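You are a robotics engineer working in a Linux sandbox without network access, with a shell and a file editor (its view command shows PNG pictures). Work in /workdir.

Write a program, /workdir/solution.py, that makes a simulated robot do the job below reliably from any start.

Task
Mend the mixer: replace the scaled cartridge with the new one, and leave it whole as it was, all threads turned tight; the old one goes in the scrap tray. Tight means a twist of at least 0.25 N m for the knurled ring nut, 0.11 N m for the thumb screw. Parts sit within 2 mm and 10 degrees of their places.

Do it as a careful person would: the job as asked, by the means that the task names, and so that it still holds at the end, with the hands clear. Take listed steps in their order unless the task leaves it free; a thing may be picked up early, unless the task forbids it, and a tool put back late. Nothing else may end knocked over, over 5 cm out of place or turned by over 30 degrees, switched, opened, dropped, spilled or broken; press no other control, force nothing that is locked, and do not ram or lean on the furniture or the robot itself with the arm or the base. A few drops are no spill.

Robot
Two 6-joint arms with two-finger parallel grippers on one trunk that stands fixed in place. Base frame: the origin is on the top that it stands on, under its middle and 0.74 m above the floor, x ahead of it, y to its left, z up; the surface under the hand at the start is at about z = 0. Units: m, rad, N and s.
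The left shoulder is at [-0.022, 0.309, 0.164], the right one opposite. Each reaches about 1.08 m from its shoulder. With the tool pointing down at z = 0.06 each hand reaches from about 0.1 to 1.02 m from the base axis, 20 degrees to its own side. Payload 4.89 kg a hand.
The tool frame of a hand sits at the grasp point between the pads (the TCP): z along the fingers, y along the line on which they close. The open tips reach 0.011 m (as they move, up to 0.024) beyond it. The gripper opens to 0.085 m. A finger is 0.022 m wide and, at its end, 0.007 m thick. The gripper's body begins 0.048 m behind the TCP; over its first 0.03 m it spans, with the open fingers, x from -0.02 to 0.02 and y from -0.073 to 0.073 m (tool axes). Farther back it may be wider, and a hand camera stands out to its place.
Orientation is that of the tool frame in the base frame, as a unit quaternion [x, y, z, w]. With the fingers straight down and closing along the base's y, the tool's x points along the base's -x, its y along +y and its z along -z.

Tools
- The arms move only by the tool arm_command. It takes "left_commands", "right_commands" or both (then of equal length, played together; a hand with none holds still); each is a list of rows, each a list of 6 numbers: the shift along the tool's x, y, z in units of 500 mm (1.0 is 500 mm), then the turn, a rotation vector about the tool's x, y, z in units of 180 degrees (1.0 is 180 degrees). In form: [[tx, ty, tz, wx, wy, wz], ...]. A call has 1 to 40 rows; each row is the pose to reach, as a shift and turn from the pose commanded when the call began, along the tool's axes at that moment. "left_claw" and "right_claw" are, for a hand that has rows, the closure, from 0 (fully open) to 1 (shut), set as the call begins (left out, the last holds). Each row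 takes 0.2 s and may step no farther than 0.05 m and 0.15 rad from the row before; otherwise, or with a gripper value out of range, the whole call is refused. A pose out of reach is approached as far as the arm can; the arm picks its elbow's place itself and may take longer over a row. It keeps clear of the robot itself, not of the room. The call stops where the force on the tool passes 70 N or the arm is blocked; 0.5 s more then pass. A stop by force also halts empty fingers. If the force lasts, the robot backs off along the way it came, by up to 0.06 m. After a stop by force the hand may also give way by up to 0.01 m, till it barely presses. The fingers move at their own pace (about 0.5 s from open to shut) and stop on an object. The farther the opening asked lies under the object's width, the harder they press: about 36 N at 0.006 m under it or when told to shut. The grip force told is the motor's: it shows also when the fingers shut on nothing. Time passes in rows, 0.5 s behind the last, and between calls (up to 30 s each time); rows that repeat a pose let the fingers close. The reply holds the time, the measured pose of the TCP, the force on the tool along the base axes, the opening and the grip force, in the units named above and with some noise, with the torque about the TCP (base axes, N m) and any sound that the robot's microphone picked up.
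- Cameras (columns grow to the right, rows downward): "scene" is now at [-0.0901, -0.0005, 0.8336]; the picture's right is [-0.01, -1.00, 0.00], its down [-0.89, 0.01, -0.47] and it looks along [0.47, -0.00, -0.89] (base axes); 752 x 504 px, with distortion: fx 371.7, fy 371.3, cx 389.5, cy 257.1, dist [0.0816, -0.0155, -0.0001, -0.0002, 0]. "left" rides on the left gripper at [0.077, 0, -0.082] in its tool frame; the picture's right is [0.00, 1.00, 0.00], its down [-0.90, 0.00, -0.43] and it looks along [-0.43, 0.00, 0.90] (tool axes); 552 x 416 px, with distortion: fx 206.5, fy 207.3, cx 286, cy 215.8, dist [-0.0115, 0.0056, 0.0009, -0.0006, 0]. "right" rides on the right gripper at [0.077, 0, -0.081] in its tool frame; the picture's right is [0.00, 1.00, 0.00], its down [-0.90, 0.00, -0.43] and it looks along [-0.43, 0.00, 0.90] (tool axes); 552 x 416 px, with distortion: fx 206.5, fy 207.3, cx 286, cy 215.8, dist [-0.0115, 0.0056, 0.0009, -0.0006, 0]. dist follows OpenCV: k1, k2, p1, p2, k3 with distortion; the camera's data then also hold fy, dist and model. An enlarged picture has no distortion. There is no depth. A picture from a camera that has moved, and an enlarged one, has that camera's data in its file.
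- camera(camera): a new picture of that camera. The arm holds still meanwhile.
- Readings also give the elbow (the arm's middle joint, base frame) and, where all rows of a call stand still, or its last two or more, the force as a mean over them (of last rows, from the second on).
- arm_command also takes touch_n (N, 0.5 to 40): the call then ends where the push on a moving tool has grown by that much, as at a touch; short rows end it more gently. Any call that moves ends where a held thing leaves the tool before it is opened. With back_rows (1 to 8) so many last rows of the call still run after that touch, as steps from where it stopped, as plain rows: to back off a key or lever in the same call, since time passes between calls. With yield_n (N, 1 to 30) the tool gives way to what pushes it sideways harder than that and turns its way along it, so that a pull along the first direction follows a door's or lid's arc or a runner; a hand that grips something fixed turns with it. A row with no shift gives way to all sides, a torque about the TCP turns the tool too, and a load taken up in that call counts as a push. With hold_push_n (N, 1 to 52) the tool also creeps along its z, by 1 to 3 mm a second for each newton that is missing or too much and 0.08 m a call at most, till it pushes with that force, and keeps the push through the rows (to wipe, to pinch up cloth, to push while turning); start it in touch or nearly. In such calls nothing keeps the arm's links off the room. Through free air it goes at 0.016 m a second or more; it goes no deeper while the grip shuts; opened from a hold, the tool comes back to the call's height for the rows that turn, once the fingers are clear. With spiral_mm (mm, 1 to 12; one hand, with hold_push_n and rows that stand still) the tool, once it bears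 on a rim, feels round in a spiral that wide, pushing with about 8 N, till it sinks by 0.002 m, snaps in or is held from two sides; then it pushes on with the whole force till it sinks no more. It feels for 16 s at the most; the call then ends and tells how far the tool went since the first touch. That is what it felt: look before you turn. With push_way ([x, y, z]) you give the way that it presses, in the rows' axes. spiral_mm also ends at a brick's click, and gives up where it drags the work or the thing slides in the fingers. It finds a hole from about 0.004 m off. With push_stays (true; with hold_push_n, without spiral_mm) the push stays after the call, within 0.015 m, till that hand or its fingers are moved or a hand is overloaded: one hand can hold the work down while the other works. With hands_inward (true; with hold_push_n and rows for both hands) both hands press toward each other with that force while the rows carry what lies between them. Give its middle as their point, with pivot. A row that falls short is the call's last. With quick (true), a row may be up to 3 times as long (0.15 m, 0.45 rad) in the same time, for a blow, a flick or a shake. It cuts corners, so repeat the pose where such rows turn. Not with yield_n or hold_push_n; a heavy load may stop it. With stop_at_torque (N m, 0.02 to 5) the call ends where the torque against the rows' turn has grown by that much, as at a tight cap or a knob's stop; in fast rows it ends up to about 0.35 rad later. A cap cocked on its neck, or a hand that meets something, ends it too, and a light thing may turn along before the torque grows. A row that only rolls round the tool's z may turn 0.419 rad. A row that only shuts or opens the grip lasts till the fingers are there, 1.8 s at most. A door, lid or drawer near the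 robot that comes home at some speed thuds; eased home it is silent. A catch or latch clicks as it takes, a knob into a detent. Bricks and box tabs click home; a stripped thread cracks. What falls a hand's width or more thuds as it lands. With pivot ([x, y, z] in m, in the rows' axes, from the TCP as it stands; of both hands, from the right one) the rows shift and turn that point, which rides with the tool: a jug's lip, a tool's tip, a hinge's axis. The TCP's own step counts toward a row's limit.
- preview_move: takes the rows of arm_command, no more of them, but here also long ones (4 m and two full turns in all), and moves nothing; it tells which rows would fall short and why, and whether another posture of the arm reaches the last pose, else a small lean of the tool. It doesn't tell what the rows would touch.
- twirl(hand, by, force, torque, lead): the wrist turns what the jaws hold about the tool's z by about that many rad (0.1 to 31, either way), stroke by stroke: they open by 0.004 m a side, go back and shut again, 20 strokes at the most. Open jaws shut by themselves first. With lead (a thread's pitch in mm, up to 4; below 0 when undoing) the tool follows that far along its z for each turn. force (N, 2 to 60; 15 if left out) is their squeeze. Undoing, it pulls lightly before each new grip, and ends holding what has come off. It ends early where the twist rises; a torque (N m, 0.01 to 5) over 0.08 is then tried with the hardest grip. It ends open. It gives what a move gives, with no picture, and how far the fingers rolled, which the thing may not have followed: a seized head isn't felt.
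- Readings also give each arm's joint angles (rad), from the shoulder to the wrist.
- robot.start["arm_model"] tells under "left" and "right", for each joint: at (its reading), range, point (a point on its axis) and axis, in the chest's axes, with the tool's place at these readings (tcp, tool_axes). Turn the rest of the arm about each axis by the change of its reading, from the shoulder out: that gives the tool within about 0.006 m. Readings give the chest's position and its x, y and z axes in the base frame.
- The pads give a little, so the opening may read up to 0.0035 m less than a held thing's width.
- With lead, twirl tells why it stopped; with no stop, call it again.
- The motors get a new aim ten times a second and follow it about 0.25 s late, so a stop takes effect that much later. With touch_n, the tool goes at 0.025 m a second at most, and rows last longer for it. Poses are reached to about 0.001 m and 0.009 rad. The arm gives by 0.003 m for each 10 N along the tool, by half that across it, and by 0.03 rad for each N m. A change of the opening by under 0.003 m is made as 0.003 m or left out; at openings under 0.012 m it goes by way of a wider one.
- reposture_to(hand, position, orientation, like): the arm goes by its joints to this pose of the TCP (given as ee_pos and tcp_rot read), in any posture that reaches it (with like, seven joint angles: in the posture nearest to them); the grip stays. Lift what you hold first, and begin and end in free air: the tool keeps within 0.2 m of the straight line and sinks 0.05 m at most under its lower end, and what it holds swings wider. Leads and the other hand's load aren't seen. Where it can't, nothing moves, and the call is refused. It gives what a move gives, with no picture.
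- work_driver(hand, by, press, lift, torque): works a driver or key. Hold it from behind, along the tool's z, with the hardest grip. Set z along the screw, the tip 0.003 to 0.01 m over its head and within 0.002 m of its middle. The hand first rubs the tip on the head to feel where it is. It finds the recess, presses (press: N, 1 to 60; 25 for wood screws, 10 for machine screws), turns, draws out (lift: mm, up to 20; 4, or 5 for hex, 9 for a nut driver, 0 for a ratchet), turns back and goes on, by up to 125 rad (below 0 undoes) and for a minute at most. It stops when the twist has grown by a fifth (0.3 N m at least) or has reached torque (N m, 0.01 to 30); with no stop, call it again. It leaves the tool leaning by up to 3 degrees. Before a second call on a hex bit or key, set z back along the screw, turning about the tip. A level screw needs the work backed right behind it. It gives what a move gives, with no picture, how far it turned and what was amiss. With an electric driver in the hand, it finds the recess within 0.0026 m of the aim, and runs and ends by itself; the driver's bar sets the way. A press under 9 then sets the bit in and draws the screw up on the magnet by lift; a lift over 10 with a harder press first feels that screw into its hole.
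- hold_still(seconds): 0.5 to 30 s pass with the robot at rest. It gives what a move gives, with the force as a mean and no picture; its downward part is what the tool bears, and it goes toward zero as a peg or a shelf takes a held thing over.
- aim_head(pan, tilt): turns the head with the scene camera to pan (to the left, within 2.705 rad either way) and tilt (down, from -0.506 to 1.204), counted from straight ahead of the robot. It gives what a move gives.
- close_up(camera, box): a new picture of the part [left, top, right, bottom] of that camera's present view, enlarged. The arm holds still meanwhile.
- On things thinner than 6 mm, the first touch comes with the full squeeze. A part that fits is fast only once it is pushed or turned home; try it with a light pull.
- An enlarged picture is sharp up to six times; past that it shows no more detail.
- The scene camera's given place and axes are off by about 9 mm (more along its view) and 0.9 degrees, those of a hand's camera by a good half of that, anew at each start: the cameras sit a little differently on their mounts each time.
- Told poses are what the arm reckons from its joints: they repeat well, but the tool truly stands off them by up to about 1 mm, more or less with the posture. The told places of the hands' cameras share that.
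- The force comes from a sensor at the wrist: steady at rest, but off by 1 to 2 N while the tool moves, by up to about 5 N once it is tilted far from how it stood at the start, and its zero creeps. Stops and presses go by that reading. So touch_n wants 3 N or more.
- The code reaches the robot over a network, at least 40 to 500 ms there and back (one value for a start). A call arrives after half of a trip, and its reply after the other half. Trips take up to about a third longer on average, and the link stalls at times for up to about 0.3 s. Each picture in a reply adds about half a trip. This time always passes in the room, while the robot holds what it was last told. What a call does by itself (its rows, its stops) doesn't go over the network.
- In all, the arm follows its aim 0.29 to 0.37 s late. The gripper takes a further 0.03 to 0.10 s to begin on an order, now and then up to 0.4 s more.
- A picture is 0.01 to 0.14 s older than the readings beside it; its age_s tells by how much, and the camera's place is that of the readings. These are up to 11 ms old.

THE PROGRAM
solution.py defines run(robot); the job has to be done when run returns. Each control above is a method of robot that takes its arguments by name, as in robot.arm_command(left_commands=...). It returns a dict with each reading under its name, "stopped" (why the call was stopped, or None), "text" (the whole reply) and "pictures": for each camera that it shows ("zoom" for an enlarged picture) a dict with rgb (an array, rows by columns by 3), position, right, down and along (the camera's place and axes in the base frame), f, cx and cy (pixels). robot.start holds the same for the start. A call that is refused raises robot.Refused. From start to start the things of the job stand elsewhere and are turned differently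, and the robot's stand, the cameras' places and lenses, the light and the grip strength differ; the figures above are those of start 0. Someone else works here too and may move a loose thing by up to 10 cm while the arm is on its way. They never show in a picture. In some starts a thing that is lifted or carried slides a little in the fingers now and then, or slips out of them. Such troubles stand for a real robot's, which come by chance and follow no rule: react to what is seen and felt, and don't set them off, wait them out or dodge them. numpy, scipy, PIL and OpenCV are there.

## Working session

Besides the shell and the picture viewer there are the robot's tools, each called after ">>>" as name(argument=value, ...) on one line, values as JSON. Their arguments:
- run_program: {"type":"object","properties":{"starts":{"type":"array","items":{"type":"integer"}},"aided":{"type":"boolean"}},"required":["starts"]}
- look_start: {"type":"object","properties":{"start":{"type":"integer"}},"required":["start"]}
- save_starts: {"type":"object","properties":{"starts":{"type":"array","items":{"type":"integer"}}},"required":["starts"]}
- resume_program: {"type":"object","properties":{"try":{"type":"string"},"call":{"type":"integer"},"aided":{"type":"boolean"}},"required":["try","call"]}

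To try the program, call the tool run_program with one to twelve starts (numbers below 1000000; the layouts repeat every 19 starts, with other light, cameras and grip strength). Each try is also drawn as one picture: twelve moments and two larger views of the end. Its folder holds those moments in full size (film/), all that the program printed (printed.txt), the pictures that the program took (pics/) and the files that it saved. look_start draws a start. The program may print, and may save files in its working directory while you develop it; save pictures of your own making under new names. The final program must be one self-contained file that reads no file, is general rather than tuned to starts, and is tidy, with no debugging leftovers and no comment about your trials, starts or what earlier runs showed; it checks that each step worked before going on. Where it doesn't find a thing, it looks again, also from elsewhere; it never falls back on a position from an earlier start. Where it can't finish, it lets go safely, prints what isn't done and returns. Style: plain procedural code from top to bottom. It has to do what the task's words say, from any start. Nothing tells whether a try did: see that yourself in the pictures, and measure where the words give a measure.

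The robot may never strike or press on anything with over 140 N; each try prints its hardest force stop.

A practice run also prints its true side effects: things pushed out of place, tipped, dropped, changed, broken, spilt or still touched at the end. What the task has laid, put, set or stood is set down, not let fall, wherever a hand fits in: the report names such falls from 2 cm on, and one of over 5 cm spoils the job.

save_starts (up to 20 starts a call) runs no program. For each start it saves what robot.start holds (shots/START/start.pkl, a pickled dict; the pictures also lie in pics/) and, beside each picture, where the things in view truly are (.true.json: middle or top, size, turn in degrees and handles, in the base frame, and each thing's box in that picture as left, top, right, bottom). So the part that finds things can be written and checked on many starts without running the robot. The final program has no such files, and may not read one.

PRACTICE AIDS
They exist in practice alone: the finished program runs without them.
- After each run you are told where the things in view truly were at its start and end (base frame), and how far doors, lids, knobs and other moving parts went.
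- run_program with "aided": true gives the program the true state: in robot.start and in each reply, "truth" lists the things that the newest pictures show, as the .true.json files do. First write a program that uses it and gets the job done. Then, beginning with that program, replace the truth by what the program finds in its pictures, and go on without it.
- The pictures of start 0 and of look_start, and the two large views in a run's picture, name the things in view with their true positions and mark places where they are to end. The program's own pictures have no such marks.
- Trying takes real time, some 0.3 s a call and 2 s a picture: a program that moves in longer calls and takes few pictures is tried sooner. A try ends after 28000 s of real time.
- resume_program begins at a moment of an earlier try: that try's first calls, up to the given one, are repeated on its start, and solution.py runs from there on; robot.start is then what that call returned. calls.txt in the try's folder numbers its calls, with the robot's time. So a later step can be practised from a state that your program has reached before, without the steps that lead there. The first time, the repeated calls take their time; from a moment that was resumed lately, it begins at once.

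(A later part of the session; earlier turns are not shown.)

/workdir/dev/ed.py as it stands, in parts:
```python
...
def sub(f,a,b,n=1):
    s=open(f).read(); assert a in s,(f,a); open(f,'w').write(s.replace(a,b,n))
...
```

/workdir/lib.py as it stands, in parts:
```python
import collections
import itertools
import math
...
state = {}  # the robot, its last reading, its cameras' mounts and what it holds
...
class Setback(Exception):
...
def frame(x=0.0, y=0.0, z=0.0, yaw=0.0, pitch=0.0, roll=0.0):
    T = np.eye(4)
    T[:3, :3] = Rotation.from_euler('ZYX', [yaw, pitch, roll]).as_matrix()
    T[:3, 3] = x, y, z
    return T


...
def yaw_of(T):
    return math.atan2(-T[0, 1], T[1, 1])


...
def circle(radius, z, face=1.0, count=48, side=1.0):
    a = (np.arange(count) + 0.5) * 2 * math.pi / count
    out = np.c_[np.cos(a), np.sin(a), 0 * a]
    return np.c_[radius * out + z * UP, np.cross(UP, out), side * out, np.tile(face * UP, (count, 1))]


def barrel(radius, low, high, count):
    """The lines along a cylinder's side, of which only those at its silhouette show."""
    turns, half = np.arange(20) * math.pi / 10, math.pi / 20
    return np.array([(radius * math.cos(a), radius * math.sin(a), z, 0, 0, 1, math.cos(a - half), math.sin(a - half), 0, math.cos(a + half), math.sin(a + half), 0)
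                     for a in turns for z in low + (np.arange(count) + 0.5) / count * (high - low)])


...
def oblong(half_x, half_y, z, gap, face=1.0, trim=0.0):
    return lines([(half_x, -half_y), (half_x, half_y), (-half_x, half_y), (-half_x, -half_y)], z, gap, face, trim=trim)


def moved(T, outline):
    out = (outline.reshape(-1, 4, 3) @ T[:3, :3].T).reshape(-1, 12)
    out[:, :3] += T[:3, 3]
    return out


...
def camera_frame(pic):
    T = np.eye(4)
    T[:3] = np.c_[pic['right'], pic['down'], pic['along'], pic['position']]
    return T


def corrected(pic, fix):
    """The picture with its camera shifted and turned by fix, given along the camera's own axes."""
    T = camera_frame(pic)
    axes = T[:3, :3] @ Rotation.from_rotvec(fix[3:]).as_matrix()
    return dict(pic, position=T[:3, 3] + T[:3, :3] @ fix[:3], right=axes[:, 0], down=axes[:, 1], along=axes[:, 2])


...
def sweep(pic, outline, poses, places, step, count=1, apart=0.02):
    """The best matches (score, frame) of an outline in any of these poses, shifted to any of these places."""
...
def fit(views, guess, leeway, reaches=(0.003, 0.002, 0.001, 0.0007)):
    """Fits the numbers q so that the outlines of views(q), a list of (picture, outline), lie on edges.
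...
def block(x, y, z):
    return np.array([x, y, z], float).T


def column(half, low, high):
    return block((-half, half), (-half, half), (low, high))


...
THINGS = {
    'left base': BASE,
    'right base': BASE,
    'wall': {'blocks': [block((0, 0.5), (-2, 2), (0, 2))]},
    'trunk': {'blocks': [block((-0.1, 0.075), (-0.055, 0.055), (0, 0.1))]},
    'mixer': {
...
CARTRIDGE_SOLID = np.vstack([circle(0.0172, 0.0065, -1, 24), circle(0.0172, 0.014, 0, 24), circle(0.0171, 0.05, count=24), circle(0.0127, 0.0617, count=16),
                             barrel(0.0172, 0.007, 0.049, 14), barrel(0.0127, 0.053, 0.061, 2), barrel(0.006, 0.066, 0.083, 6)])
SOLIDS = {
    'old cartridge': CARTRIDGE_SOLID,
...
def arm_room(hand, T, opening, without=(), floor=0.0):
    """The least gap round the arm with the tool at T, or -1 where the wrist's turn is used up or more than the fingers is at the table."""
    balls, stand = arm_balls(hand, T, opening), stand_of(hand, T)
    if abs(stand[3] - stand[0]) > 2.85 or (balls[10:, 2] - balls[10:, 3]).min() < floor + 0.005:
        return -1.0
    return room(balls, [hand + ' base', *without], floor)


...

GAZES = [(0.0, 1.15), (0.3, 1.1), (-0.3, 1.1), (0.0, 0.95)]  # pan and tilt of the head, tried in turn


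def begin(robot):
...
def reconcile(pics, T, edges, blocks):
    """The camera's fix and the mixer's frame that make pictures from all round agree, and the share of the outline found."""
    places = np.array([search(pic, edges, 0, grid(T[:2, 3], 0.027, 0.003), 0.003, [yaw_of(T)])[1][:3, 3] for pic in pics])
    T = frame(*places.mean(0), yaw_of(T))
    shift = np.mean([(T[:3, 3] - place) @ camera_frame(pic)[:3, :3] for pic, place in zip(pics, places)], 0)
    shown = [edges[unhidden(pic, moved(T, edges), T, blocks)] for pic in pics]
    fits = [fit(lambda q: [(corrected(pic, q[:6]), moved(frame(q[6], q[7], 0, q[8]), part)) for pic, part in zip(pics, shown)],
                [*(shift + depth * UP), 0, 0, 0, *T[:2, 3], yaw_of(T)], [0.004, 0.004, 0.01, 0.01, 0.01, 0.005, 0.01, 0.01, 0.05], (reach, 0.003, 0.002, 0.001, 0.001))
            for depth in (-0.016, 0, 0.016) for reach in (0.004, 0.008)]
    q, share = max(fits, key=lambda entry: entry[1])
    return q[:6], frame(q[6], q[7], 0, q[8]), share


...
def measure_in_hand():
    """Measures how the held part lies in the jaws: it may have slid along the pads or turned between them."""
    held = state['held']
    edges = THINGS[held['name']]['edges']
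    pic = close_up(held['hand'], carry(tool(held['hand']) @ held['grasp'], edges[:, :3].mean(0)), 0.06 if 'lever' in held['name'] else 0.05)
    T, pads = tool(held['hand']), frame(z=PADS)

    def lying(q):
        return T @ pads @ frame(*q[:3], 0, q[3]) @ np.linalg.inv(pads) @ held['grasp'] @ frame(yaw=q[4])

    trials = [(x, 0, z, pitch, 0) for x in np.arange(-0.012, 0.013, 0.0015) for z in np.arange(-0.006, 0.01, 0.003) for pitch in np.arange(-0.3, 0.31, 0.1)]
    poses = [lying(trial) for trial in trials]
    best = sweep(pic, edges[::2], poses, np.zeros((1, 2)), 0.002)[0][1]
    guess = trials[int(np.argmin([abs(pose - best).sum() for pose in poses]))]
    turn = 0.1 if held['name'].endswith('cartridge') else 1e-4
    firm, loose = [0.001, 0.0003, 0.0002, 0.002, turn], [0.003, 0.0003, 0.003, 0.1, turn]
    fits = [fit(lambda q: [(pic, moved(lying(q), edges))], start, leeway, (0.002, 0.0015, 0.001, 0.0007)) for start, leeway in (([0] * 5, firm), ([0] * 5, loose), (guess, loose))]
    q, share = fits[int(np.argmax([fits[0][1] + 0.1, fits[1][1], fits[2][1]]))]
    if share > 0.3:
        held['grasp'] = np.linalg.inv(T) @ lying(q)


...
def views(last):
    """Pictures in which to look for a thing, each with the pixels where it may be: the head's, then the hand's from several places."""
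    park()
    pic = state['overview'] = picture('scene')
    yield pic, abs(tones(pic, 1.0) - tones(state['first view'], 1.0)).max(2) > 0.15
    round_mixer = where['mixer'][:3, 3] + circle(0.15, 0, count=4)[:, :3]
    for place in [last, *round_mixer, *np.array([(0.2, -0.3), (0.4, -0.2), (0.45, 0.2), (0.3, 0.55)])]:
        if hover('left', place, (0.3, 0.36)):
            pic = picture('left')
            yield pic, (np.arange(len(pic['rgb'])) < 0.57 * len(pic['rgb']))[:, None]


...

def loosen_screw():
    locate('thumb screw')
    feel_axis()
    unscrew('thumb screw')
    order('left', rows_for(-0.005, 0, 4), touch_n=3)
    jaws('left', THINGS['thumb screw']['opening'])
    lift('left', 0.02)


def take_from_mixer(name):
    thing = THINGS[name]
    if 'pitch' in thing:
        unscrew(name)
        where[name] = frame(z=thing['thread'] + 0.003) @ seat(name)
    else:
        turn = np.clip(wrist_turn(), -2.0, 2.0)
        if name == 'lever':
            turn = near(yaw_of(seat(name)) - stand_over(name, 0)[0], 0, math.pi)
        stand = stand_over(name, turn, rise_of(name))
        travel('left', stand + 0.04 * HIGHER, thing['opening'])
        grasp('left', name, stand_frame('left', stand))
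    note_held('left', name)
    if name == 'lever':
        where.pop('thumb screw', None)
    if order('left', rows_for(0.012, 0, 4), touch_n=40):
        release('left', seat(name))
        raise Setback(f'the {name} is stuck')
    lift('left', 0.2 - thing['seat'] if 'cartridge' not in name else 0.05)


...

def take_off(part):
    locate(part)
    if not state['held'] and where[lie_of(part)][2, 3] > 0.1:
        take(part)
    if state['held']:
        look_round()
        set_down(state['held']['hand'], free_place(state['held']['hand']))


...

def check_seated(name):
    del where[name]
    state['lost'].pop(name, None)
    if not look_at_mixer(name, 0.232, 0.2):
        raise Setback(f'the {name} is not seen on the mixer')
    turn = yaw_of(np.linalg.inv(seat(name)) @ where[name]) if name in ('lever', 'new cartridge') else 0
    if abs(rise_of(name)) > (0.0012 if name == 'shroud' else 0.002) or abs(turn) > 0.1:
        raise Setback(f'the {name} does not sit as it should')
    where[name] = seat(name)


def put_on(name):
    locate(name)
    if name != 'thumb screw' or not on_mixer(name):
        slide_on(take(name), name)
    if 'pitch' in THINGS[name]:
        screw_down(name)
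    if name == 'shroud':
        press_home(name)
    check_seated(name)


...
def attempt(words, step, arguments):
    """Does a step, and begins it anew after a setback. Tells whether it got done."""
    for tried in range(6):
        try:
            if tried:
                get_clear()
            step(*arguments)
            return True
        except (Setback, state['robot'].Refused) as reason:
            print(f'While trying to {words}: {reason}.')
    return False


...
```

```bash
cd /workdir; grep -nE '^.{151,}$' src/*.py | awk -F: '{print $1":"$2": "length($0)}' | wc -l; grep -nE '^.{151,}$' src/*.py | cut -c1-230; head -5 runs/051_start103/calls.txt; grep -n twirl runs/051_start103/calls.txt; cat runs/051_start103/printed.txt
```

```text
15
src/a_vision.py:61:    return np.array([(radius * math.cos(a), radius * math.sin(a), z, 0, 0, 1, math.cos(a - half), math.sin(a - half), 0, math.cos(a + half), math.sin(a + half), 0)
src/b_things.py:54:        'blocks': [block((-0.026, 0.026), (-0.022, 0.022), (0, 0.025)), column(0.0105, 0.025, 0.04), block((0, 0.106), (-0.017, 0.017), (0.019, 0.025))],
src/b_things.py:72:CARTRIDGE_SOLID = np.vstack([circle(0.0172, 0.0065, -1, 24), circle(0.0172, 0.014, 0, 24), circle(0.0171, 0.05, count=24), circle(0.0127, 0.0617, count=16),
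src/b_things.py:81:    'thumb screw': np.vstack([circle(0.0104, 0.024, count=24), circle(0.0104, 0.013, -1, 24), barrel(0.0105, 0.0135, 0.0235, 6), barrel(0.0019, 0, 0.008, 6)]),
src/b_things.py:83:                        tongue(0.026, 0.1047, 0.0164, 0.0243, 0.005), tongue(0.03, 0.1047, 0.0164, 0.0194, 0.005, -1), oblong(0.006, 0.006, 0, 0.001, -1, 0.0015)])}
src/b_things.py:112:        'part': part, 'rest': rest, 'edges': edges[np.maximum(edges[:, 8], edges[:, 11]) > -0.75], 'blocks': [np.array([box.min(0), box.max(0)]) for box in boxes],
src/b_things.py:134:    return [name for name, thing in THINGS.items() if thing.get('part', name) == part and name not in ('thumb screw', 'lever on end', part + ' askew')]
src/b_things.py:161:    rays = np.insert(cv2.undistortPoints(pixels.reshape(-1, 1, 2), lens, np.array(pic.get('dist', np.zeros(5))))[:, 0], 2, 1, 1) @ camera_frame(pic)[:3, :3].T
src/d_finding.py:58:                [*(shift + depth * UP), 0, 0, 0, *T[:2, 3], yaw_of(T)], [0.004, 0.004, 0.01, 0.01, 0.01, 0.005, 0.01, 0.01, 0.05], (reach, 0.003, 0.002, 0.001, 0.001))
src/d_finding.py:180:    rise = sweep(pic, edges, [frame(z=T[2, 3] + z, yaw=yaw_of(T)) for z in np.arange(-0.002, 0.012, 0.001)], T[None, :2, 3], 0.0015)[0][1][2, 3] - T[2, 3]
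src/d_finding.py:181:    T = T @ frame(*fit(lambda q: [(pic, moved(T @ frame(*q), edges))], [0, 0, rise, 0, 0, 0], [0.0004, 0.0004, 0.003, 0.05, 0.01, 0.01], (0.002, 0.001, 0.0007))[0])
src/d_finding.py:195:    trials = [(x, 0, z, pitch, 0) for x in np.arange(-0.012, 0.013, 0.0015) for z in np.arange(-0.006, 0.01, 0.003) for pitch in np.arange(-0.3, 0.31, 0.1)]
src/d_finding.py:201:    fits = [fit(lambda q: [(pic, moved(lying(q), edges))], start, leeway, (0.002, 0.0015, 0.001, 0.0007)) for start, leeway in (([0] * 5, firm), ([0] * 5, loose), (guess, loose))]
src/d_finding.py:218:    for offset, height, turn in itertools.product([(0, 0), *circle(0.07, 0, count=8)[:, :2], *circle(0.12, 0, count=8)[:, :2]], heights, (0, 0.5, -0.5, 1, -1, 1.5, -1.5)):
src/d_finding.py:221:        if x > -0.04 and abs(y) < 0.64 and 0.2 < stand[1] < 0.95 and arm_room(hand, stand_frame(hand, stand), 0.085) > 0.02 and in_reach(hand, stand, 0.085):
1 5.2 s arm_command
2 10.2 s arm_command
3 11.4 s aim_head
4 11.5 s camera
5 23.7 s arm_command
227:227 509.6 s twirl
403:403 899.1 s twirl
408:408 914.2 s twirl
421:421 957.7 s twirl
gaze 2
While trying to take off the lever: the lever slipped out of the fingers.
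While trying to fit the new cartridge: the new cartridge slipped out of the fingers.
While trying to turn the thumb screw tight: the thumb screw on edge slipped out of the fingers.
The mixer is mended.
calls 426 time 967.8
```

```bash
cd /workdir; cp -r src dev/src_051; cp lib.py dev/lib_051.py; python3 - <<'E'
import sys; sys.path.insert(0,'dev')
from ed import *
sub(A,"import collections\n",'''"""Replaces the cartridge of a basin mixer.

Things are found by fitting their outlines to the edges in the pictures. The left hand takes off the lever, the shroud
and the ring nut, sets the old cartridge in the scrap tray, and builds the mixer up again round the new one; the right
hand helps where a part lies beyond the left one. A step that meets a setback is begun anew from what is then seen.
"""

import collections
''')
sub(A,"""    return np.array([(radius * math.cos(a), radius * math.sin(a), z, 0, 0, 1, math.cos(a - half), math.sin(a - half), 0, math.cos(a + half), math.sin(a + half), 0)
""","""    return np.array([(radius * math.cos(a), radius * math.sin(a), z, 0, 0, 1,
                      math.cos(a - half), math.sin(a - half), 0, math.cos(a + half), math.sin(a + half), 0)
""")
sub(B,"""column(0.0105, 0.025, 0.04), block((0, 0.106)""","""column(0.0105, 0.025, 0.04),
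                   block((0, 0.106)""")
sub(B,"""circle(0.0171, 0.05, count=24), circle(0.0127, 0.0617, count=16),
                             barrel(""","""circle(0.0171, 0.05, count=24),
                             circle(0.0127, 0.0617, count=16), barrel(""")
sub(B,"""barrel(0.0127, 0.053, 0.061, 2), barrel(0.006, 0.066, 0.083, 6)])""","""barrel(0.0127, 0.053, 0.061, 2),
                             barrel(0.006, 0.066, 0.083, 6)])""")
sub(B,"""circle(0.0104, 0.013, -1, 24), barrel(0.0105""","""circle(0.0104, 0.013, -1, 24),
                              barrel(0.0105""")
sub(B,"""0.0194, 0.005, -1), oblong(""","""0.0194, 0.005, -1),
                        oblong(""")
sub(B,"""> -0.75], 'blocks':""","""> -0.75],
        'blocks':""")
sub(B,"""    return [name for name, thing in THINGS.items() if thing.get('part', name) == part and name not in ('thumb screw', 'lever on end', part + ' askew')]
""","""    unsteady = ('thumb screw', 'lever on end', part + ' askew')
    return [name for name, thing in THINGS.items() if thing.get('part', name) == part and name not in unsteady]
""")
sub(B,"""    rays = np.insert(cv2.undistortPoints(pixels.reshape(-1, 1, 2), lens, np.array(pic.get('dist', np.zeros(5))))[:, 0], 2, 1, 1) @ camera_frame(pic)[:3, :3].T
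""","""    slopes = cv2.undistortPoints(pixels.reshape(-1, 1, 2), lens, np.array(pic.get('dist', np.zeros(5))))[:, 0]
    rays = np.insert(slopes, 2, 1, 1) @ camera_frame(pic)[:3, :3].T
""")
sub(D,"""    fits = [fit(lambda q: [(corrected(pic, q[:6])""","""    leeway = [0.004, 0.004, 0.01, 0.01, 0.01, 0.005, 0.01, 0.01, 0.05]
    fits = [fit(lambda q: [(corrected(pic, q[:6])""")
sub(D,"""yaw_of(T)], [0.004, 0.004, 0.01, 0.01, 0.01, 0.005, 0.01, 0.01, 0.05], (reach""","""yaw_of(T)], leeway, (reach""")
sub(D,"""    rise = sweep(pic, edges, [frame(z=T[2, 3] + z, yaw=yaw_of(T)) for z in np.arange(-0.002, 0.012, 0.001)], T[None, :2, 3], 0.0015)[0][1][2, 3] - T[2, 3]
    T = T @ frame(*fit(lambda q: [(pic, moved(T @ frame(*q), edges))], [0, 0, rise, 0, 0, 0], [0.0004, 0.0004, 0.003, 0.05, 0.01, 0.01], (0.002, 0.001, 0.0007))[0])
""","""    poses = [frame(z=T[2, 3] + z, yaw=yaw_of(T)) for z in np.arange(-0.002, 0.012, 0.001)]
    rise = sweep(pic, edges, poses, T[None, :2, 3], 0.0015)[0][1][2, 3] - T[2, 3]
    leeway = [0.0004, 0.0004, 0.003, 0.05, 0.01, 0.01]
    T = T @ frame(*fit(lambda q: [(pic, moved(T @ frame(*q), edges))], [0, 0, rise, 0, 0, 0], leeway, (0.002, 0.001, 0.0007))[0])
""")
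sub(D,"""    trials = [(x, 0, z, pitch, 0) for x in np.arange(-0.012, 0.013, 0.0015) for z in np.arange(-0.006, 0.01, 0.003) for pitch in np.arange(-0.3, 0.31, 0.1)]
    poses = [lying(trial) for trial in trials]
""","""    slides = [(x, 0, z, pitch, 0) for x in np.arange(-0.012, 0.013, 0.0015) for z in np.arange(-0.006, 0.01, 0.003)
              for pitch in np.arange(-0.3, 0.31, 0.1)]
    poses = [lying(slide) for slide in slides]
""")
sub(D,"guess = trials[","guess = slides[")
sub(D,"""(0.002, 0.0015, 0.001, 0.0007)) for start, leeway in""","""(0.002, 0.0015, 0.001, 0.0007))
            for start, leeway in""")
sub(D,"""    for offset, height, turn in itertools.product([(0, 0), *circle(0.07, 0, count=8)[:, :2], *circle(0.12, 0, count=8)[:, :2]], heights, (0, 0.5, -0.5, 1, -1, 1.5, -1.5)):
""","""    offsets = [(0, 0), *circle(0.07, 0, count=8)[:, :2], *circle(0.12, 0, count=8)[:, :2]]
    for offset, height, turn in itertools.product(offsets, heights, (0, 0.5, -0.5, 1, -1, 1.5, -1.5)):
""")
sub(D,"""        if x > -0.04 and abs(y) < 0.64 and 0.2 < stand[1] < 0.95 and arm_room(""","""        over_table = x > -0.04 and abs(y) < 0.64 and 0.2 < stand[1] < 0.95
        if over_table and arm_room(""")
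sub(D,"""tried in turn
""","""tried in turn
LOOKOUTS = np.array([(0.2, -0.3), (0.4, -0.2), (0.45, 0.2), (0.3, 0.55)])  # from over these the hand's camera sees the whole table
""")
sub(D,"*np.array([(0.2, -0.3), (0.4, -0.2), (0.45, 0.2), (0.3, 0.55)])]:","*LOOKOUTS]:")
sub(J,"def loosen_screw():\n",'def loosen_screw():\n    """Undoes the thumb screw and leaves it loose in the lever, which carries it from then on."""\n')
sub(J,"def take_off(part):\n",'def take_off(part):\n    """Takes a part off the mixer and sets it down on the table."""\n')
sub(J,"def check_seated(name):\n",'def check_seated(name):\n    """Looks whether a part that was put on sits at its height and points its way."""\n')
sub(J,"def put_on(name):\n",'def put_on(name):\n    """Puts a part in its place on the mixer and makes it fast."""\n')
sub(J,"def take_from_mixer(name):\n",'def take_from_mixer(name):\n    """Grasps the topmost part on the mixer, undoing it if it has a thread, and draws it off."""\n')
sub(J,"        except (Setback, state['robot'].Refused) as reason:","        except (Setback, state['robot'].Refused, LookupError, ValueError) as reason:")
E
sed -i 's/from over these the hand.s camera sees the whole table/places over which the hand looks round the table/' src/d_finding.py
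dev/build.sh; grep -cE '^.{151,}$' solution.py; diff dev/lib_051.py solution.py; grep -niE 'trial|debug|start [0-9]|truth|aided|open\(|pickle|TODO' solution.py; grep -n 'print(' solution.py
```

```text
1609 lib.py
0
0a1,7
> """Replaces the cartridge of a basin mixer.
> 
> Things are found by fitting their outlines to the edges in the pictures. The left hand takes off the lever, the shroud
> and the ring nut, sets the old cartridge in the scrap tray, and builds the mixer up again round the new one; the right
> hand helps where a part lies beyond the left one. A step that meets a setback is begun anew from what is then seen.
> """
> 
61c68,69
<     return np.array([(radius * math.cos(a), radius * math.sin(a), z, 0, 0, 1, math.cos(a - half), math.sin(a - half), 0, math.cos(a + half), math.sin(a + half), 0)
---
>     return np.array([(radius * math.cos(a), radius * math.sin(a), z, 0, 0, 1,
>                       math.cos(a - half), math.sin(a - half), 0, math.cos(a + half), math.sin(a + half), 0)
326c334,335
<         'blocks': [block((-0.026, 0.026), (-0.022, 0.022), (0, 0.025)), column(0.0105, 0.025, 0.04), block((0, 0.106), (-0.017, 0.017), (0.019, 0.025))],
---
>         'blocks': [block((-0.026, 0.026), (-0.022, 0.022), (0, 0.025)), column(0.0105, 0.025, 0.04),
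>                    block((0, 0.106), (-0.017, 0.017), (0.019, 0.025))],
344,345c353,355
< CARTRIDGE_SOLID = np.vstack([circle(0.0172, 0.0065, -1, 24), circle(0.0172, 0.014, 0, 24), circle(0.0171, 0.05, count=24), circle(0.0127, 0.0617, count=16),
<                              barrel(0.0172, 0.007, 0.049, 14), barrel(0.0127, 0.053, 0.061, 2), barrel(0.006, 0.066, 0.083, 6)])
---
> CARTRIDGE_SOLID = np.vstack([circle(0.0172, 0.0065, -1, 24), circle(0.0172, 0.014, 0, 24), circle(0.0171, 0.05, count=24),
>                              circle(0.0127, 0.0617, count=16), barrel(0.0172, 0.007, 0.049, 14), barrel(0.0127, 0.053, 0.061, 2),
>                              barrel(0.006, 0.066, 0.083, 6)])
353c363,364
<     'thumb screw': np.vstack([circle(0.0104, 0.024, count=24), circle(0.0104, 0.013, -1, 24), barrel(0.0105, 0.0135, 0.0235, 6), barrel(0.0019, 0, 0.008, 6)]),
---
>     'thumb screw': np.vstack([circle(0.0104, 0.024, count=24), circle(0.0104, 0.013, -1, 24),
>                               barrel(0.0105, 0.0135, 0.0235, 6), barrel(0.0019, 0, 0.008, 6)]),
355c366,367
<                         tongue(0.026, 0.1047, 0.0164, 0.0243, 0.005), tongue(0.03, 0.1047, 0.0164, 0.0194, 0.005, -1), oblong(0.006, 0.006, 0, 0.001, -1, 0.0015)])}
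---
>                         tongue(0.026, 0.1047, 0.0164, 0.0243, 0.005), tongue(0.03, 0.1047, 0.0164, 0.0194, 0.005, -1),
>                         oblong(0.006, 0.006, 0, 0.001, -1, 0.0015)])}
384c396,397
<         'part': part, 'rest': rest, 'edges': edges[np.maximum(edges[:, 8], edges[:, 11]) > -0.75], 'blocks': [np.array([box.min(0), box.max(0)]) for box in boxes],
---
>         'part': part, 'rest': rest, 'edges': edges[np.maximum(edges[:, 8], edges[:, 11]) > -0.75],
>         'blocks': [np.array([box.min(0), box.max(0)]) for box in boxes],
406c419,420
<     return [name for name, thing in THINGS.items() if thing.get('part', name) == part and name not in ('thumb screw', 'lever on end', part + ' askew')]
---
>     unsteady = ('thumb screw', 'lever on end', part + ' askew')
>     return [name for name, thing in THINGS.items() if thing.get('part', name) == part and name not in unsteady]
433c447,448
<     rays = np.insert(cv2.undistortPoints(pixels.reshape(-1, 1, 2), lens, np.array(pic.get('dist', np.zeros(5))))[:, 0], 2, 1, 1) @ camera_frame(pic)[:3, :3].T
---
>     slopes = cv2.undistortPoints(pixels.reshape(-1, 1, 2), lens, np.array(pic.get('dist', np.zeros(5))))[:, 0]
>     rays = np.insert(slopes, 2, 1, 1) @ camera_frame(pic)[:3, :3].T
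732a748
> LOOKOUTS = np.array([(0.2, -0.3), (0.4, -0.2), (0.45, 0.2), (0.3, 0.55)])  # places over which the hand looks round the table
783a800
>     leeway = [0.004, 0.004, 0.01, 0.01, 0.01, 0.005, 0.01, 0.01, 0.05]
785c802
<                 [*(shift + depth * UP), 0, 0, 0, *T[:2, 3], yaw_of(T)], [0.004, 0.004, 0.01, 0.01, 0.01, 0.005, 0.01, 0.01, 0.05], (reach, 0.003, 0.002, 0.001, 0.001))
---
>                 [*(shift + depth * UP), 0, 0, 0, *T[:2, 3], yaw_of(T)], leeway, (reach, 0.003, 0.002, 0.001, 0.001))
907,908c924,927
<     rise = sweep(pic, edges, [frame(z=T[2, 3] + z, yaw=yaw_of(T)) for z in np.arange(-0.002, 0.012, 0.001)], T[None, :2, 3], 0.0015)[0][1][2, 3] - T[2, 3]
<     T = T @ frame(*fit(lambda q: [(pic, moved(T @ frame(*q), edges))], [0, 0, rise, 0, 0, 0], [0.0004, 0.0004, 0.003, 0.05, 0.01, 0.01], (0.002, 0.001, 0.0007))[0])
---
>     poses = [frame(z=T[2, 3] + z, yaw=yaw_of(T)) for z in np.arange(-0.002, 0.012, 0.001)]
>     rise = sweep(pic, edges, poses, T[None, :2, 3], 0.0015)[0][1][2, 3] - T[2, 3]
>     leeway = [0.0004, 0.0004, 0.003, 0.05, 0.01, 0.01]
>     T = T @ frame(*fit(lambda q: [(pic, moved(T @ frame(*q), edges))], [0, 0, rise, 0, 0, 0], leeway, (0.002, 0.001, 0.0007))[0])
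922,923c941,943
<     trials = [(x, 0, z, pitch, 0) for x in np.arange(-0.012, 0.013, 0.0015) for z in np.arange(-0.006, 0.01, 0.003) for pitch in np.arange(-0.3, 0.31, 0.1)]
<     poses = [lying(trial) for trial in trials]
---
>     slides = [(x, 0, z, pitch, 0) for x in np.arange(-0.012, 0.013, 0.0015) for z in np.arange(-0.006, 0.01, 0.003)
>               for pitch in np.arange(-0.3, 0.31, 0.1)]
>     poses = [lying(slide) for slide in slides]
925c945
<     guess = trials[int(np.argmin([abs(pose - best).sum() for pose in poses]))]
---
>     guess = slides[int(np.argmin([abs(pose - best).sum() for pose in poses]))]
928c948,949
<     fits = [fit(lambda q: [(pic, moved(lying(q), edges))], start, leeway, (0.002, 0.0015, 0.001, 0.0007)) for start, leeway in (([0] * 5, firm), ([0] * 5, loose), (guess, loose))]
---
>     fits = [fit(lambda q: [(pic, moved(lying(q), edges))], start, leeway, (0.002, 0.0015, 0.001, 0.0007))
>             for start, leeway in (([0] * 5, firm), ([0] * 5, loose), (guess, loose))]
945c966,967
<     for offset, height, turn in itertools.product([(0, 0), *circle(0.07, 0, count=8)[:, :2], *circle(0.12, 0, count=8)[:, :2]], heights, (0, 0.5, -0.5, 1, -1, 1.5, -1.5)):
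---
>     offsets = [(0, 0), *circle(0.07, 0, count=8)[:, :2], *circle(0.12, 0, count=8)[:, :2]]
>     for offset, height, turn in itertools.product(offsets, heights, (0, 0.5, -0.5, 1, -1, 1.5, -1.5)):
948c970,971
<         if x > -0.04 and abs(y) < 0.64 and 0.2 < stand[1] < 0.95 and arm_room(hand, stand_frame(hand, stand), 0.085) > 0.02 and in_reach(hand, stand, 0.085):
---
>         over_table = x > -0.04 and abs(y) < 0.64 and 0.2 < stand[1] < 0.95
>         if over_table and arm_room(hand, stand_frame(hand, stand), 0.085) > 0.02 and in_reach(hand, stand, 0.085):
960c983
<     for place in [last, *round_mixer, *np.array([(0.2, -0.3), (0.4, -0.2), (0.45, 0.2), (0.3, 0.55)])]:
---
>     for place in [last, *round_mixer, *LOOKOUTS]:
1357a1381
>     """Undoes the thumb screw and leaves it loose in the lever, which carries it from then on."""
1366a1391
>     """Grasps the topmost part on the mixer, undoing it if it has a thread, and draws it off."""
1397a1423
>     """Takes a part off the mixer and sets it down on the table."""
1507a1534
>     """Looks whether a part that was put on sits at its height and points its way."""
1518a1546
>     """Puts a part in its place on the mixer and makes it fast."""
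1570c1598
<         except (Setback, state['robot'].Refused) as reason:
---
>         except (Setback, state['robot'].Refused, LookupError, ValueError) as reason:
1599:            print(f'While trying to {words}: {reason}.')
1609:    print('Not done: ' + '; '.join(words for words, *_ in left) + '.' if left else 'The mixer is mended.')
```

>>> run_program(starts=[167,168,169,170,171,172,173,174,175,176,177,178])

```text
start 167: the program ran to its end; ended at 813 s after 346 calls; force stops 0; side effects: none; picture: runs/052_start167/film.png
truly, at the start (base frame, m): new cartridge middle [0.359, -0.043, 0.042], turned -169.0 degrees; mixer lever middle [0.295, -0.09, 0.188], turned -90.0 degrees; chrome shroud middle [0.295, -0.13, 0.161], turned -90.0 degrees; thumb screw middle [0.295, -0.13, 0.199], turned -90.0 degrees; scrap top [0.31, 0.16, 0.004], turned -90.0 degrees; leaflet middle [0.622, -0.11, 0.133], turned -106.0 degrees; scrap tray middle [0.31, 0.16, 0.016], turned -90.0 degrees
truly, at the end (base frame, m): new cartridge middle [0.295, -0.13, 0.153], turned -89.0 degrees; mixer lever middle [0.294, -0.09, 0.187], turned -89.0 degrees; knurled ring nut middle [0.295, -0.13, 0.158], turned 95.0 degrees; chrome shroud middle [0.295, -0.13, 0.161], turned 164.0 degrees; thumb screw middle [0.295, -0.13, 0.199], turned 46.0 degrees; scaled cartridge middle [0.31, 0.159, 0.046], turned 31.0 degrees; scrap top [0.31, 0.16, 0.004], turned -90.0 degrees
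While trying to fit the new cartridge: the new cartridge slipped out of the fingers.
While trying to fit the new cartridge: the new cartridge slipped out of the fingers.
The mixer is mended.

start 168: the program ran to its end; ended at 839 s after 338 calls; force stops 0; side effects: none; picture: runs/052_start168/film.png
truly, at the start (base frame, m): new cartridge middle [0.285, -0.379, 0.042], turned 178.0 degrees; mixer lever middle [0.245, -0.09, 0.188], turned -90.0 degrees; chrome shroud middle [0.245, -0.13, 0.161], turned -90.0 degrees; thumb screw middle [0.245, -0.13, 0.199], turned -90.0 degrees; scrap top [0.26, 0.16, 0.004], turned -90.0 degrees; leaflet middle [0.444, -0.179, 0.133], turned -87.0 degrees
truly, at the end (base frame, m): mixer lever middle [0.244, -0.09, 0.187], turned -89.0 degrees; chrome shroud middle [0.245, -0.13, 0.161], turned 134.0 degrees; thumb screw middle [0.245, -0.13, 0.199], turned 47.0 degrees; scaled cartridge middle [0.262, 0.159, 0.046], turned 30.0 degrees; scrap top [0.26, 0.16, 0.004], turned -90.0 degrees
While trying to fit the new cartridge: the new cartridge slipped out of the fingers.
While trying to fit the new cartridge: the new cartridge slipped out of the fingers.
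The mixer is mended.

start 169: the program ran to its end; ended at 574 s after 265 calls; force stops 0; side effects: none; picture: runs/052_start169/film.png
truly, at the start (base frame, m): new cartridge middle [0.152, -0.219, 0.042], turned -136.0 degrees; mixer lever middle [0.295, -0.041, 0.188], turned -90.0 degrees; chrome shroud middle [0.295, -0.08, 0.161], turned -90.0 degrees; thumb screw middle [0.295, -0.08, 0.199], turned -90.0 degrees; scrap top [0.31, 0.21, 0.004], turned -90.0 degrees; leaflet middle [0.595, -0.052, 0.133], turned -94.0 degrees
truly, at the end (base frame, m): mixer lever middle [0.295, -0.04, 0.187], turned -90.0 degrees; knurled ring nut middle [0.295, -0.08, 0.158], turned -146.0 degrees; chrome shroud middle [0.295, -0.08, 0.161], turned -42.0 degrees; thumb screw middle [0.295, -0.08, 0.199], turned 44.0 degrees; scaled cartridge middle [0.308, 0.21, 0.046], turned -55.0 degrees; scrap top [0.31, 0.21, 0.004], turned -90.0 degrees
While trying to fit the ring nut and turn it tight: the ring nut slipped out of the fingers.
The mixer is mended.

start 170: the program ran to its end; ended at 571 s after 252 calls; force stops 0; side effects: none; picture: runs/052_start170/film.png
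truly, at the start (base frame, m): new cartridge middle [0.258, -0.094, 0.042], turned 93.0 degrees; mixer lever middle [0.245, 0.059, 0.188], turned -90.0 degrees; chrome shroud middle [0.245, 0.02, 0.161], turned -90.0 degrees; thumb screw middle [0.245, 0.02, 0.199], turned -90.0 degrees; scrap top [0.26, 0.31, 0.004], turned -90.0 degrees; leaflet middle [0.584, 0.166, 0.133], turned -80.0 degrees
truly, at the end (base frame, m): mixer lever middle [0.246, 0.06, 0.187], turned -91.0 degrees; chrome shroud middle [0.245, 0.02, 0.161], turned -103.0 degrees; thumb screw middle [0.245, 0.02, 0.199], turned 6.0 degrees; scaled cartridge middle [0.26, 0.295, 0.046], turned 50.0 degrees; scrap top [0.26, 0.31, 0.004], turned -90.0 degrees
The mixer is mended.

start 171: the program ran to its end; ended at 633 s after 241 calls; force stops 0; side effects: none; picture: runs/052_start171/film.png
truly, at the start (base frame, m): new cartridge middle [0.233, -0.302, 0.042], turned -6.0 degrees; mixer lever middle [0.245, -0.09, 0.188], turned -90.0 degrees; chrome shroud middle [0.245, -0.13, 0.161], turned -90.0 degrees; thumb screw middle [0.245, -0.13, 0.199], turned -90.0 degrees; scrap top [0.26, 0.16, 0.004], turned -90.0 degrees; leaflet middle [0.519, -0.174, 0.133], turned -98.0 degrees
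truly, at the end (base frame, m): new cartridge middle [0.245, -0.13, 0.153], turned -91.0 degrees; mixer lever middle [0.246, -0.09, 0.187], turned -91.0 degrees; chrome shroud middle [0.245, -0.13, 0.161], turned -165.0 degrees; thumb screw middle [0.245, -0.13, 0.199], turned 44.0 degrees; scaled cartridge middle [0.259, 0.158, 0.046], turned 30.0 degrees; scrap top [0.26, 0.16, 0.004], turned -90.0 degrees
The mixer is mended.

start 172: the program ran to its end; ended at 538 s after 240 calls; force stops 0; side effects: none; picture: runs/052_start172/film.png
truly, at the start (base frame, m): new cartridge middle [0.336, -0.361, 0.042], turned -16.0 degrees; mixer lever middle [0.295, -0.14, 0.188], turned -90.0 degrees; chrome shroud middle [0.295, -0.18, 0.161], turned -90.0 degrees; thumb screw middle [0.295, -0.18, 0.199], turned -90.0 degrees; scrap top [0.31, 0.11, 0.004], turned -90.0 degrees; leaflet middle [0.544, -0.214, 0.133], turned -106.0 degrees
truly, at the end (base frame, m): mixer lever middle [0.295, -0.14, 0.187], turned -90.0 degrees; knurled ring nut middle [0.295, -0.18, 0.158], turned -163.0 degrees; chrome shroud middle [0.295, -0.18, 0.161], turned 64.0 degrees; thumb screw middle [0.295, -0.18, 0.199], turned 47.0 degrees; scaled cartridge middle [0.311, 0.11, 0.046], turned -65.0 degrees; scrap top [0.31, 0.11, 0.004], turned -90.0 degrees
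The mixer is mended.

start 173: the program ran to its end; ended at 609 s after 236 calls; force stops 0; side effects: none; picture: runs/052_start173/film.png
truly, at the start (base frame, m): new cartridge middle [0.042, -0.172, 0.042], turned -144.0 degrees; mixer lever middle [0.145, 0.009, 0.188], turned -90.0 degrees; chrome shroud middle [0.145, -0.03, 0.161], turned -90.0 degrees; thumb screw middle [0.145, -0.03, 0.199], turned -90.0 degrees; scrap top [0.16, 0.26, 0.004], turned -90.0 degrees; leaflet middle [0.476, -0.072, 0.133], turned -79.0 degrees
truly, at the end (base frame, m): new cartridge middle [0.145, -0.03, 0.153], turned -90.0 degrees; mixer lever middle [0.145, 0.01, 0.187], turned -90.0 degrees; knurled ring nut middle [0.145, -0.03, 0.158], turned 38.0 degrees; chrome shroud middle [0.145, -0.03, 0.161], turned -64.0 degrees; thumb screw middle [0.145, -0.03, 0.199], turned 48.0 degrees; scaled cartridge middle [0.182, 0.215, 0.046], turned 89.0 degrees; scrap top [0.16, 0.26, 0.004], turned -90.0 degrees
The mixer is mended.

start 174: the program ran to its end; ended at 586 s after 247 calls; force stops 0; side effects: none; picture: runs/052_start174/film.png
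truly, at the start (base frame, m): new cartridge middle [0.243, -0.1, 0.042], turned 142.0 degrees; mixer lever middle [0.245, 0.059, 0.188], turned -90.0 degrees; chrome shroud middle [0.245, 0.02, 0.161], turned -90.0 degrees; thumb screw middle [0.245, 0.02, 0.199], turned -90.0 degrees; scrap top [0.26, 0.31, 0.004], turned -90.0 degrees
truly, at the end (base frame, m): mixer lever middle [0.247, 0.06, 0.187], turned -93.0 degrees; chrome shroud middle [0.245, 0.02, 0.161], turned 65.0 degrees; thumb screw middle [0.245, 0.02, 0.199], turned 50.0 degrees; scaled cartridge middle [0.258, 0.295, 0.046], turned 50.0 degrees; scrap top [0.26, 0.31, 0.004], turned -90.0 degrees
The mixer is mended.

start 175: the program ran to its end; ended at 947 s after 356 calls; force stops 0; side effects: none; picture: runs/052_start175/film.png
truly, at the start (base frame, m): new cartridge middle [0.177, -0.254, 0.042], turned -88.0 degrees; mixer lever middle [0.195, 0.01, 0.188], turned -90.0 degrees; chrome shroud middle [0.195, -0.03, 0.161], turned -90.0 degrees; thumb screw middle [0.195, -0.03, 0.199], turned -90.0 degrees; scrap top [0.21, 0.26, 0.004], turned -90.0 degrees; leaflet middle [0.405, -0.105, 0.133], turned -90.0 degrees
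truly, at the end (base frame, m): new cartridge middle [0.177, -0.254, 0.042], turned -88.0 degrees; mixer lever middle [0.191, 0.001, 0.162], turned -106.0 degrees; chrome shroud middle [0.195, -0.03, 0.161], turned -90.0 degrees; thumb screw middle [0.19, 0.002, 0.203], turned -6.0 degrees; scaled cartridge middle [0.195, -0.03, 0.153], turned -90.0 degrees; scrap top [0.21, 0.26, 0.004], turned -90.0 degrees
While trying to take off the lever: the lever slipped out of the fingers.
While trying to take off the shroud: the fingers did not get the shroud.
While trying to take off the ring nut: the fingers did not get the ring nut.
While trying to take off the ring nut: the ring nut is nowhere to be seen.
While trying to take off the ring nut: the ring nut is nowhere to be seen.
While trying to take off the ring nut: the ring nut is nowhere to be seen.
While trying to take off the ring nut: the ring nut is nowhere to be seen.
While trying to take off the ring nut: the ring nut is nowhere to be seen.
Not done: take off the ring nut; put the old cartridge in the scrap tray; fit the new cartridge; fit the ring nut and turn it tight; fit the shroud; fit the lever; turn the thumb screw tight.

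start 176: the program ran to its end; ended at 550 s after 241 calls; force stops 0; side effects: none; picture: runs/052_start176/film.png
truly, at the start (base frame, m): new cartridge middle [0.221, -0.317, 0.042], turned -36.0 degrees; mixer lever middle [0.195, -0.14, 0.188], turned -90.0 degrees; chrome shroud middle [0.195, -0.18, 0.161], turned -90.0 degrees; thumb screw middle [0.195, -0.18, 0.199], turned -90.0 degrees; scrap top [0.21, 0.11, 0.004], turned -90.0 degrees; leaflet middle [0.498, -0.033, 0.133], turned -83.0 degrees
truly, at the end (base frame, m): mixer lever middle [0.194, -0.14, 0.187], turned -89.0 degrees; knurled ring nut middle [0.195, -0.18, 0.158], turned 113.0 degrees; chrome shroud middle [0.195, -0.18, 0.161], turned 152.0 degrees; thumb screw middle [0.195, -0.18, 0.199], turned 42.0 degrees; scaled cartridge middle [0.209, 0.11, 0.046], turned 23.0 degrees; scrap top [0.21, 0.11, 0.004], turned -90.0 degrees
The mixer is mended.

start 177: the program ran to its end; ended at 632 s after 252 calls; force stops 0; side effects: none; picture: runs/052_start177/film.png
truly, at the start (base frame, m): new cartridge middle [0.408, -0.014, 0.042], turned -66.0 degrees; mixer lever middle [0.295, -0.041, 0.188], turned -90.0 degrees; chrome shroud middle [0.295, -0.08, 0.161], turned -90.0 degrees; thumb screw middle [0.295, -0.08, 0.199], turned -90.0 degrees; scrap top [0.31, 0.21, 0.004], turned -90.0 degrees
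truly, at the end (base frame, m): new cartridge middle [0.295, -0.08, 0.153], turned -91.0 degrees; mixer lever middle [0.295, -0.04, 0.187], turned -91.0 degrees; knurled ring nut middle [0.295, -0.08, 0.158], turned -135.0 degrees; chrome shroud middle [0.295, -0.08, 0.161], turned 62.0 degrees; thumb screw middle [0.295, -0.08, 0.199], turned 47.0 degrees; scaled cartridge middle [0.31, 0.21, 0.046], turned -55.0 degrees; scrap top [0.31, 0.21, 0.004], turned -90.0 degrees
The mixer is mended.

start 178: the program ran to its end; ended at 666 s after 260 calls; force stops 0; side effects: none; picture: runs/052_start178/film.png
truly, at the start (base frame, m): new cartridge middle [0.4, 0.042, 0.042], turned 3.0 degrees; mixer lever middle [0.295, 0.059, 0.188], turned -90.0 degrees; chrome shroud middle [0.295, 0.02, 0.161], turned -90.0 degrees; thumb screw middle [0.295, 0.02, 0.199], turned -90.0 degrees; scrap top [0.31, 0.31, 0.004], turned -90.0 degrees; leaflet middle [0.585, -0.082, 0.133], turned -74.0 degrees
truly, at the end (base frame, m): new cartridge middle [0.295, 0.02, 0.153], turned -90.0 degrees; mixer lever middle [0.295, 0.059, 0.187], turned -90.0 degrees; knurled ring nut middle [0.295, 0.02, 0.158], turned -169.0 degrees; chrome shroud middle [0.295, 0.02, 0.161], turned -139.0 degrees; thumb screw middle [0.295, 0.02, 0.199], turned 49.0 degrees; scaled cartridge middle [0.31, 0.312, 0.046], turned -41.0 degrees; scrap top [0.31, 0.31, 0.004], turned -90.0 degrees
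The mixer is mended.
```

View /workdir/runs/052_start175/film.png

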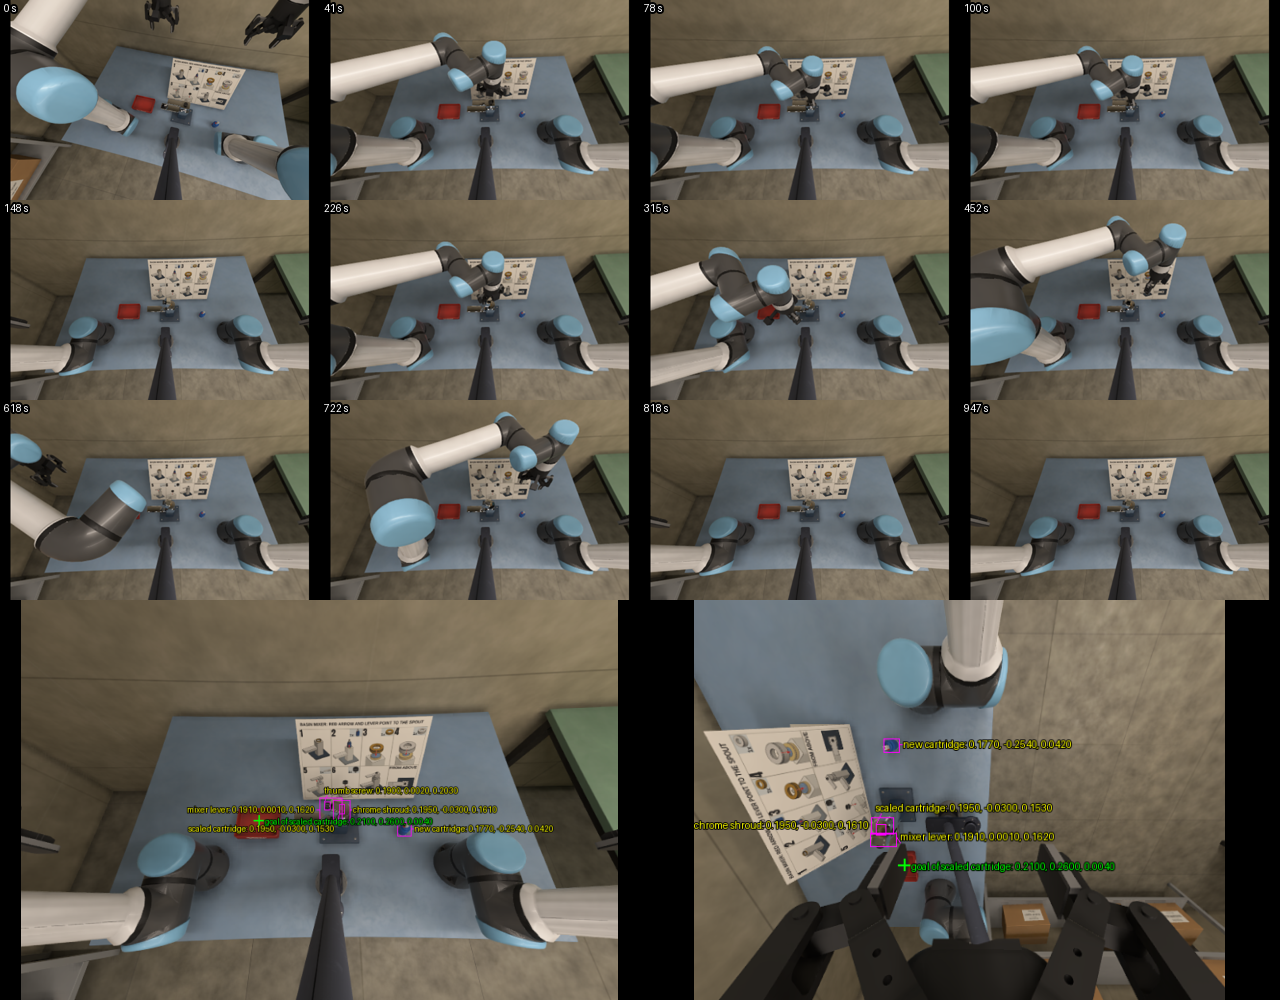

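```bash
cd /workdir; cp -r src dev/src_052; cp solution.py dev/solution_052.py; cat dev/show.py; grep -vn arm_command runs/052_start175/calls.txt | grep -v preview | head -60 | cut -d: -f2 | tr '\n' ';'; ls runs/052_start175/pics | grep png | head -60 | tr '\n' ' '
```

```text
import sys; sys.path.insert(0,'/workdir/dev')
from util import *
# show.py cols run:n,n,n run:n ...
ims=[]
for a in sys.argv[2:]:
    run,ns=a.split(':'); ns=[int(n) for n in ns.split(',')]
    R={r['n']:r for r in recs(run)}
    for n in ns:
        im=cv2.resize(R[n]['raw']['rgb'],(552,416),interpolation=cv2.INTER_AREA); cv2.putText(im,f'{run}:{n}',(5,20),0,0.6,(255,255,0),1); ims.append(im)
tile(ims,int(sys.argv[1]))
3 11.9 s aim_head;4 12.1 s camera;7 24.7 s camera;9 27.4 s close_up;11 31.8 s close_up;13 36.3 s close_up;15 40.8 s close_up;59 141.5 s close_up;62 148.1 s camera;64 155.4 s camera;66 158.1 s close_up;68 162.5 s close_up;70 167.0 s close_up;72 171.5 s close_up;78 188.8 s camera;81 194.6 s camera;84 203.2 s close_up;87 215.4 s close_up;94 234.2 s camera;97 241.5 s close_up;100 247.8 s close_up;103 253.0 s close_up;106 257.5 s camera;109 264.2 s close_up;112 270.0 s close_up;120 298.8 s camera;123 305.4 s camera;126 309.2 s camera;129 314.2 s camera;132 319.2 s camera;136 329.3 s camera;140 340.5 s camera;144 351.9 s camera;147 357.5 s camera;150 362.5 s camera;152 369.2 s close_up;155 372.6 s close_up;159 391.8 s close_up;162 407.3 s close_up;165 415.8 s close_up;167 425.2 s camera;170 431.9 s camera;173 435.6 s camera;176 440.6 s camera;179 445.6 s camera;183 455.6 s camera;187 466.9 s camera;191 478.5 s camera;194 483.9 s camera;197 488.8 s camera;199 495.4 s close_up;202 498.8 s close_up;206 519.7 s close_up;209 538.0 s close_up;212 546.0 s close_up;214 554.6 s camera;217 561.0 s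 camera;220 564.8 s camera;223 569.8 s camera;226 574.8 s camera;000_left.png 000_right.png 000_scene.png 006_scene.png 010_left.png 012_zoom.png 015_zoom.png 017_zoom.png 020_zoom.png 079_zoom.png 082_scene.png 084_right.png 087_zoom.png 089_zoom.png 092_zoom.png 094_zoom.png 101_left.png 105_left.png 108_zoom.png 112_zoom.png 120_scene.png 123_zoom.png 127_zoom.png 130_zoom.png 133_left.png 137_zoom.png 140_zoom.png 149_scene.png 152_left.png 155_left.png 158_left.png 162_left.png 166_left.png 171_left.png 175_left.png 179_left.png 182_left.png 184_zoom.png 187_zoom.png 192_zoom.png 196_zoom.png 199_zoom.png 201_scene.png 204_left.png 207_left.png 210_left.png 213_left.png 218_left.png 222_left.png 227_left.png 230_left.png 233_left.png 235_zoom.png 238_zoom.png 243_zoom.png 246_zoom.png 250_zoom.png 252_scene.png 255_left.png 258_left.png 
```

```bash
cd /workdir; python3 - <<'E'
import cv2,numpy as np
ns=['079_zoom','087_zoom','089_zoom','092_zoom','094_zoom','101_left','105_left','108_zoom','112_zoom']
ims=[]
for n in ns:
    im=cv2.resize(cv2.imread(f'runs/052_start175/pics/{n}.png'),(552,416),interpolation=cv2.INTER_AREA); cv2.putText(im,n,(5,20),0,0.6,(0,255,255),1); ims.append(im)
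cv2.imwrite('m1.png',np.vstack([np.hstack(ims[i:i+3]) for i in range(0,9,3)]))
E
sed -n 50,95p runs/052_start175/calls.txt | tr '\n' ';'
```

```text
50 125.2 s arm_command;51 127.3 s arm_command;52 130.4 s arm_command;53 132.6 s arm_command;54 134.3 s arm_command;55 135.9 s arm_command;56 137.8 s arm_command;57 139.3 s arm_command;58 141.3 s arm_command;59 141.5 s close_up;60 146.3 s arm_command;61 147.8 s arm_command;62 148.1 s camera;63 155.2 s arm_command;64 155.4 s camera;65 157.9 s arm_command;66 158.1 s close_up;67 162.3 s arm_command;68 162.5 s close_up;69 166.8 s arm_command;70 167.0 s close_up;71 171.3 s arm_command;72 171.5 s close_up;73 173.1 s preview_move;74 182.1 s arm_command;75 183.6 s arm_command;76 184.0 s preview_move;77 188.6 s arm_command;78 188.8 s camera;79 190.7 s preview_move;80 194.3 s arm_command;81 194.6 s camera;82 200.2 s preview_move;83 203.0 s arm_command;84 203.2 s close_up;85 213.2 s preview_move;86 215.1 s arm_command;87 215.4 s close_up;88 222.4 s arm_command;89 224.2 s arm_command;90 225.9 s arm_command;91 227.4 s arm_command;92 228.9 s arm_command;93 233.9 s arm_command;94 234.2 s camera;95 236.0 s preview_move;
```

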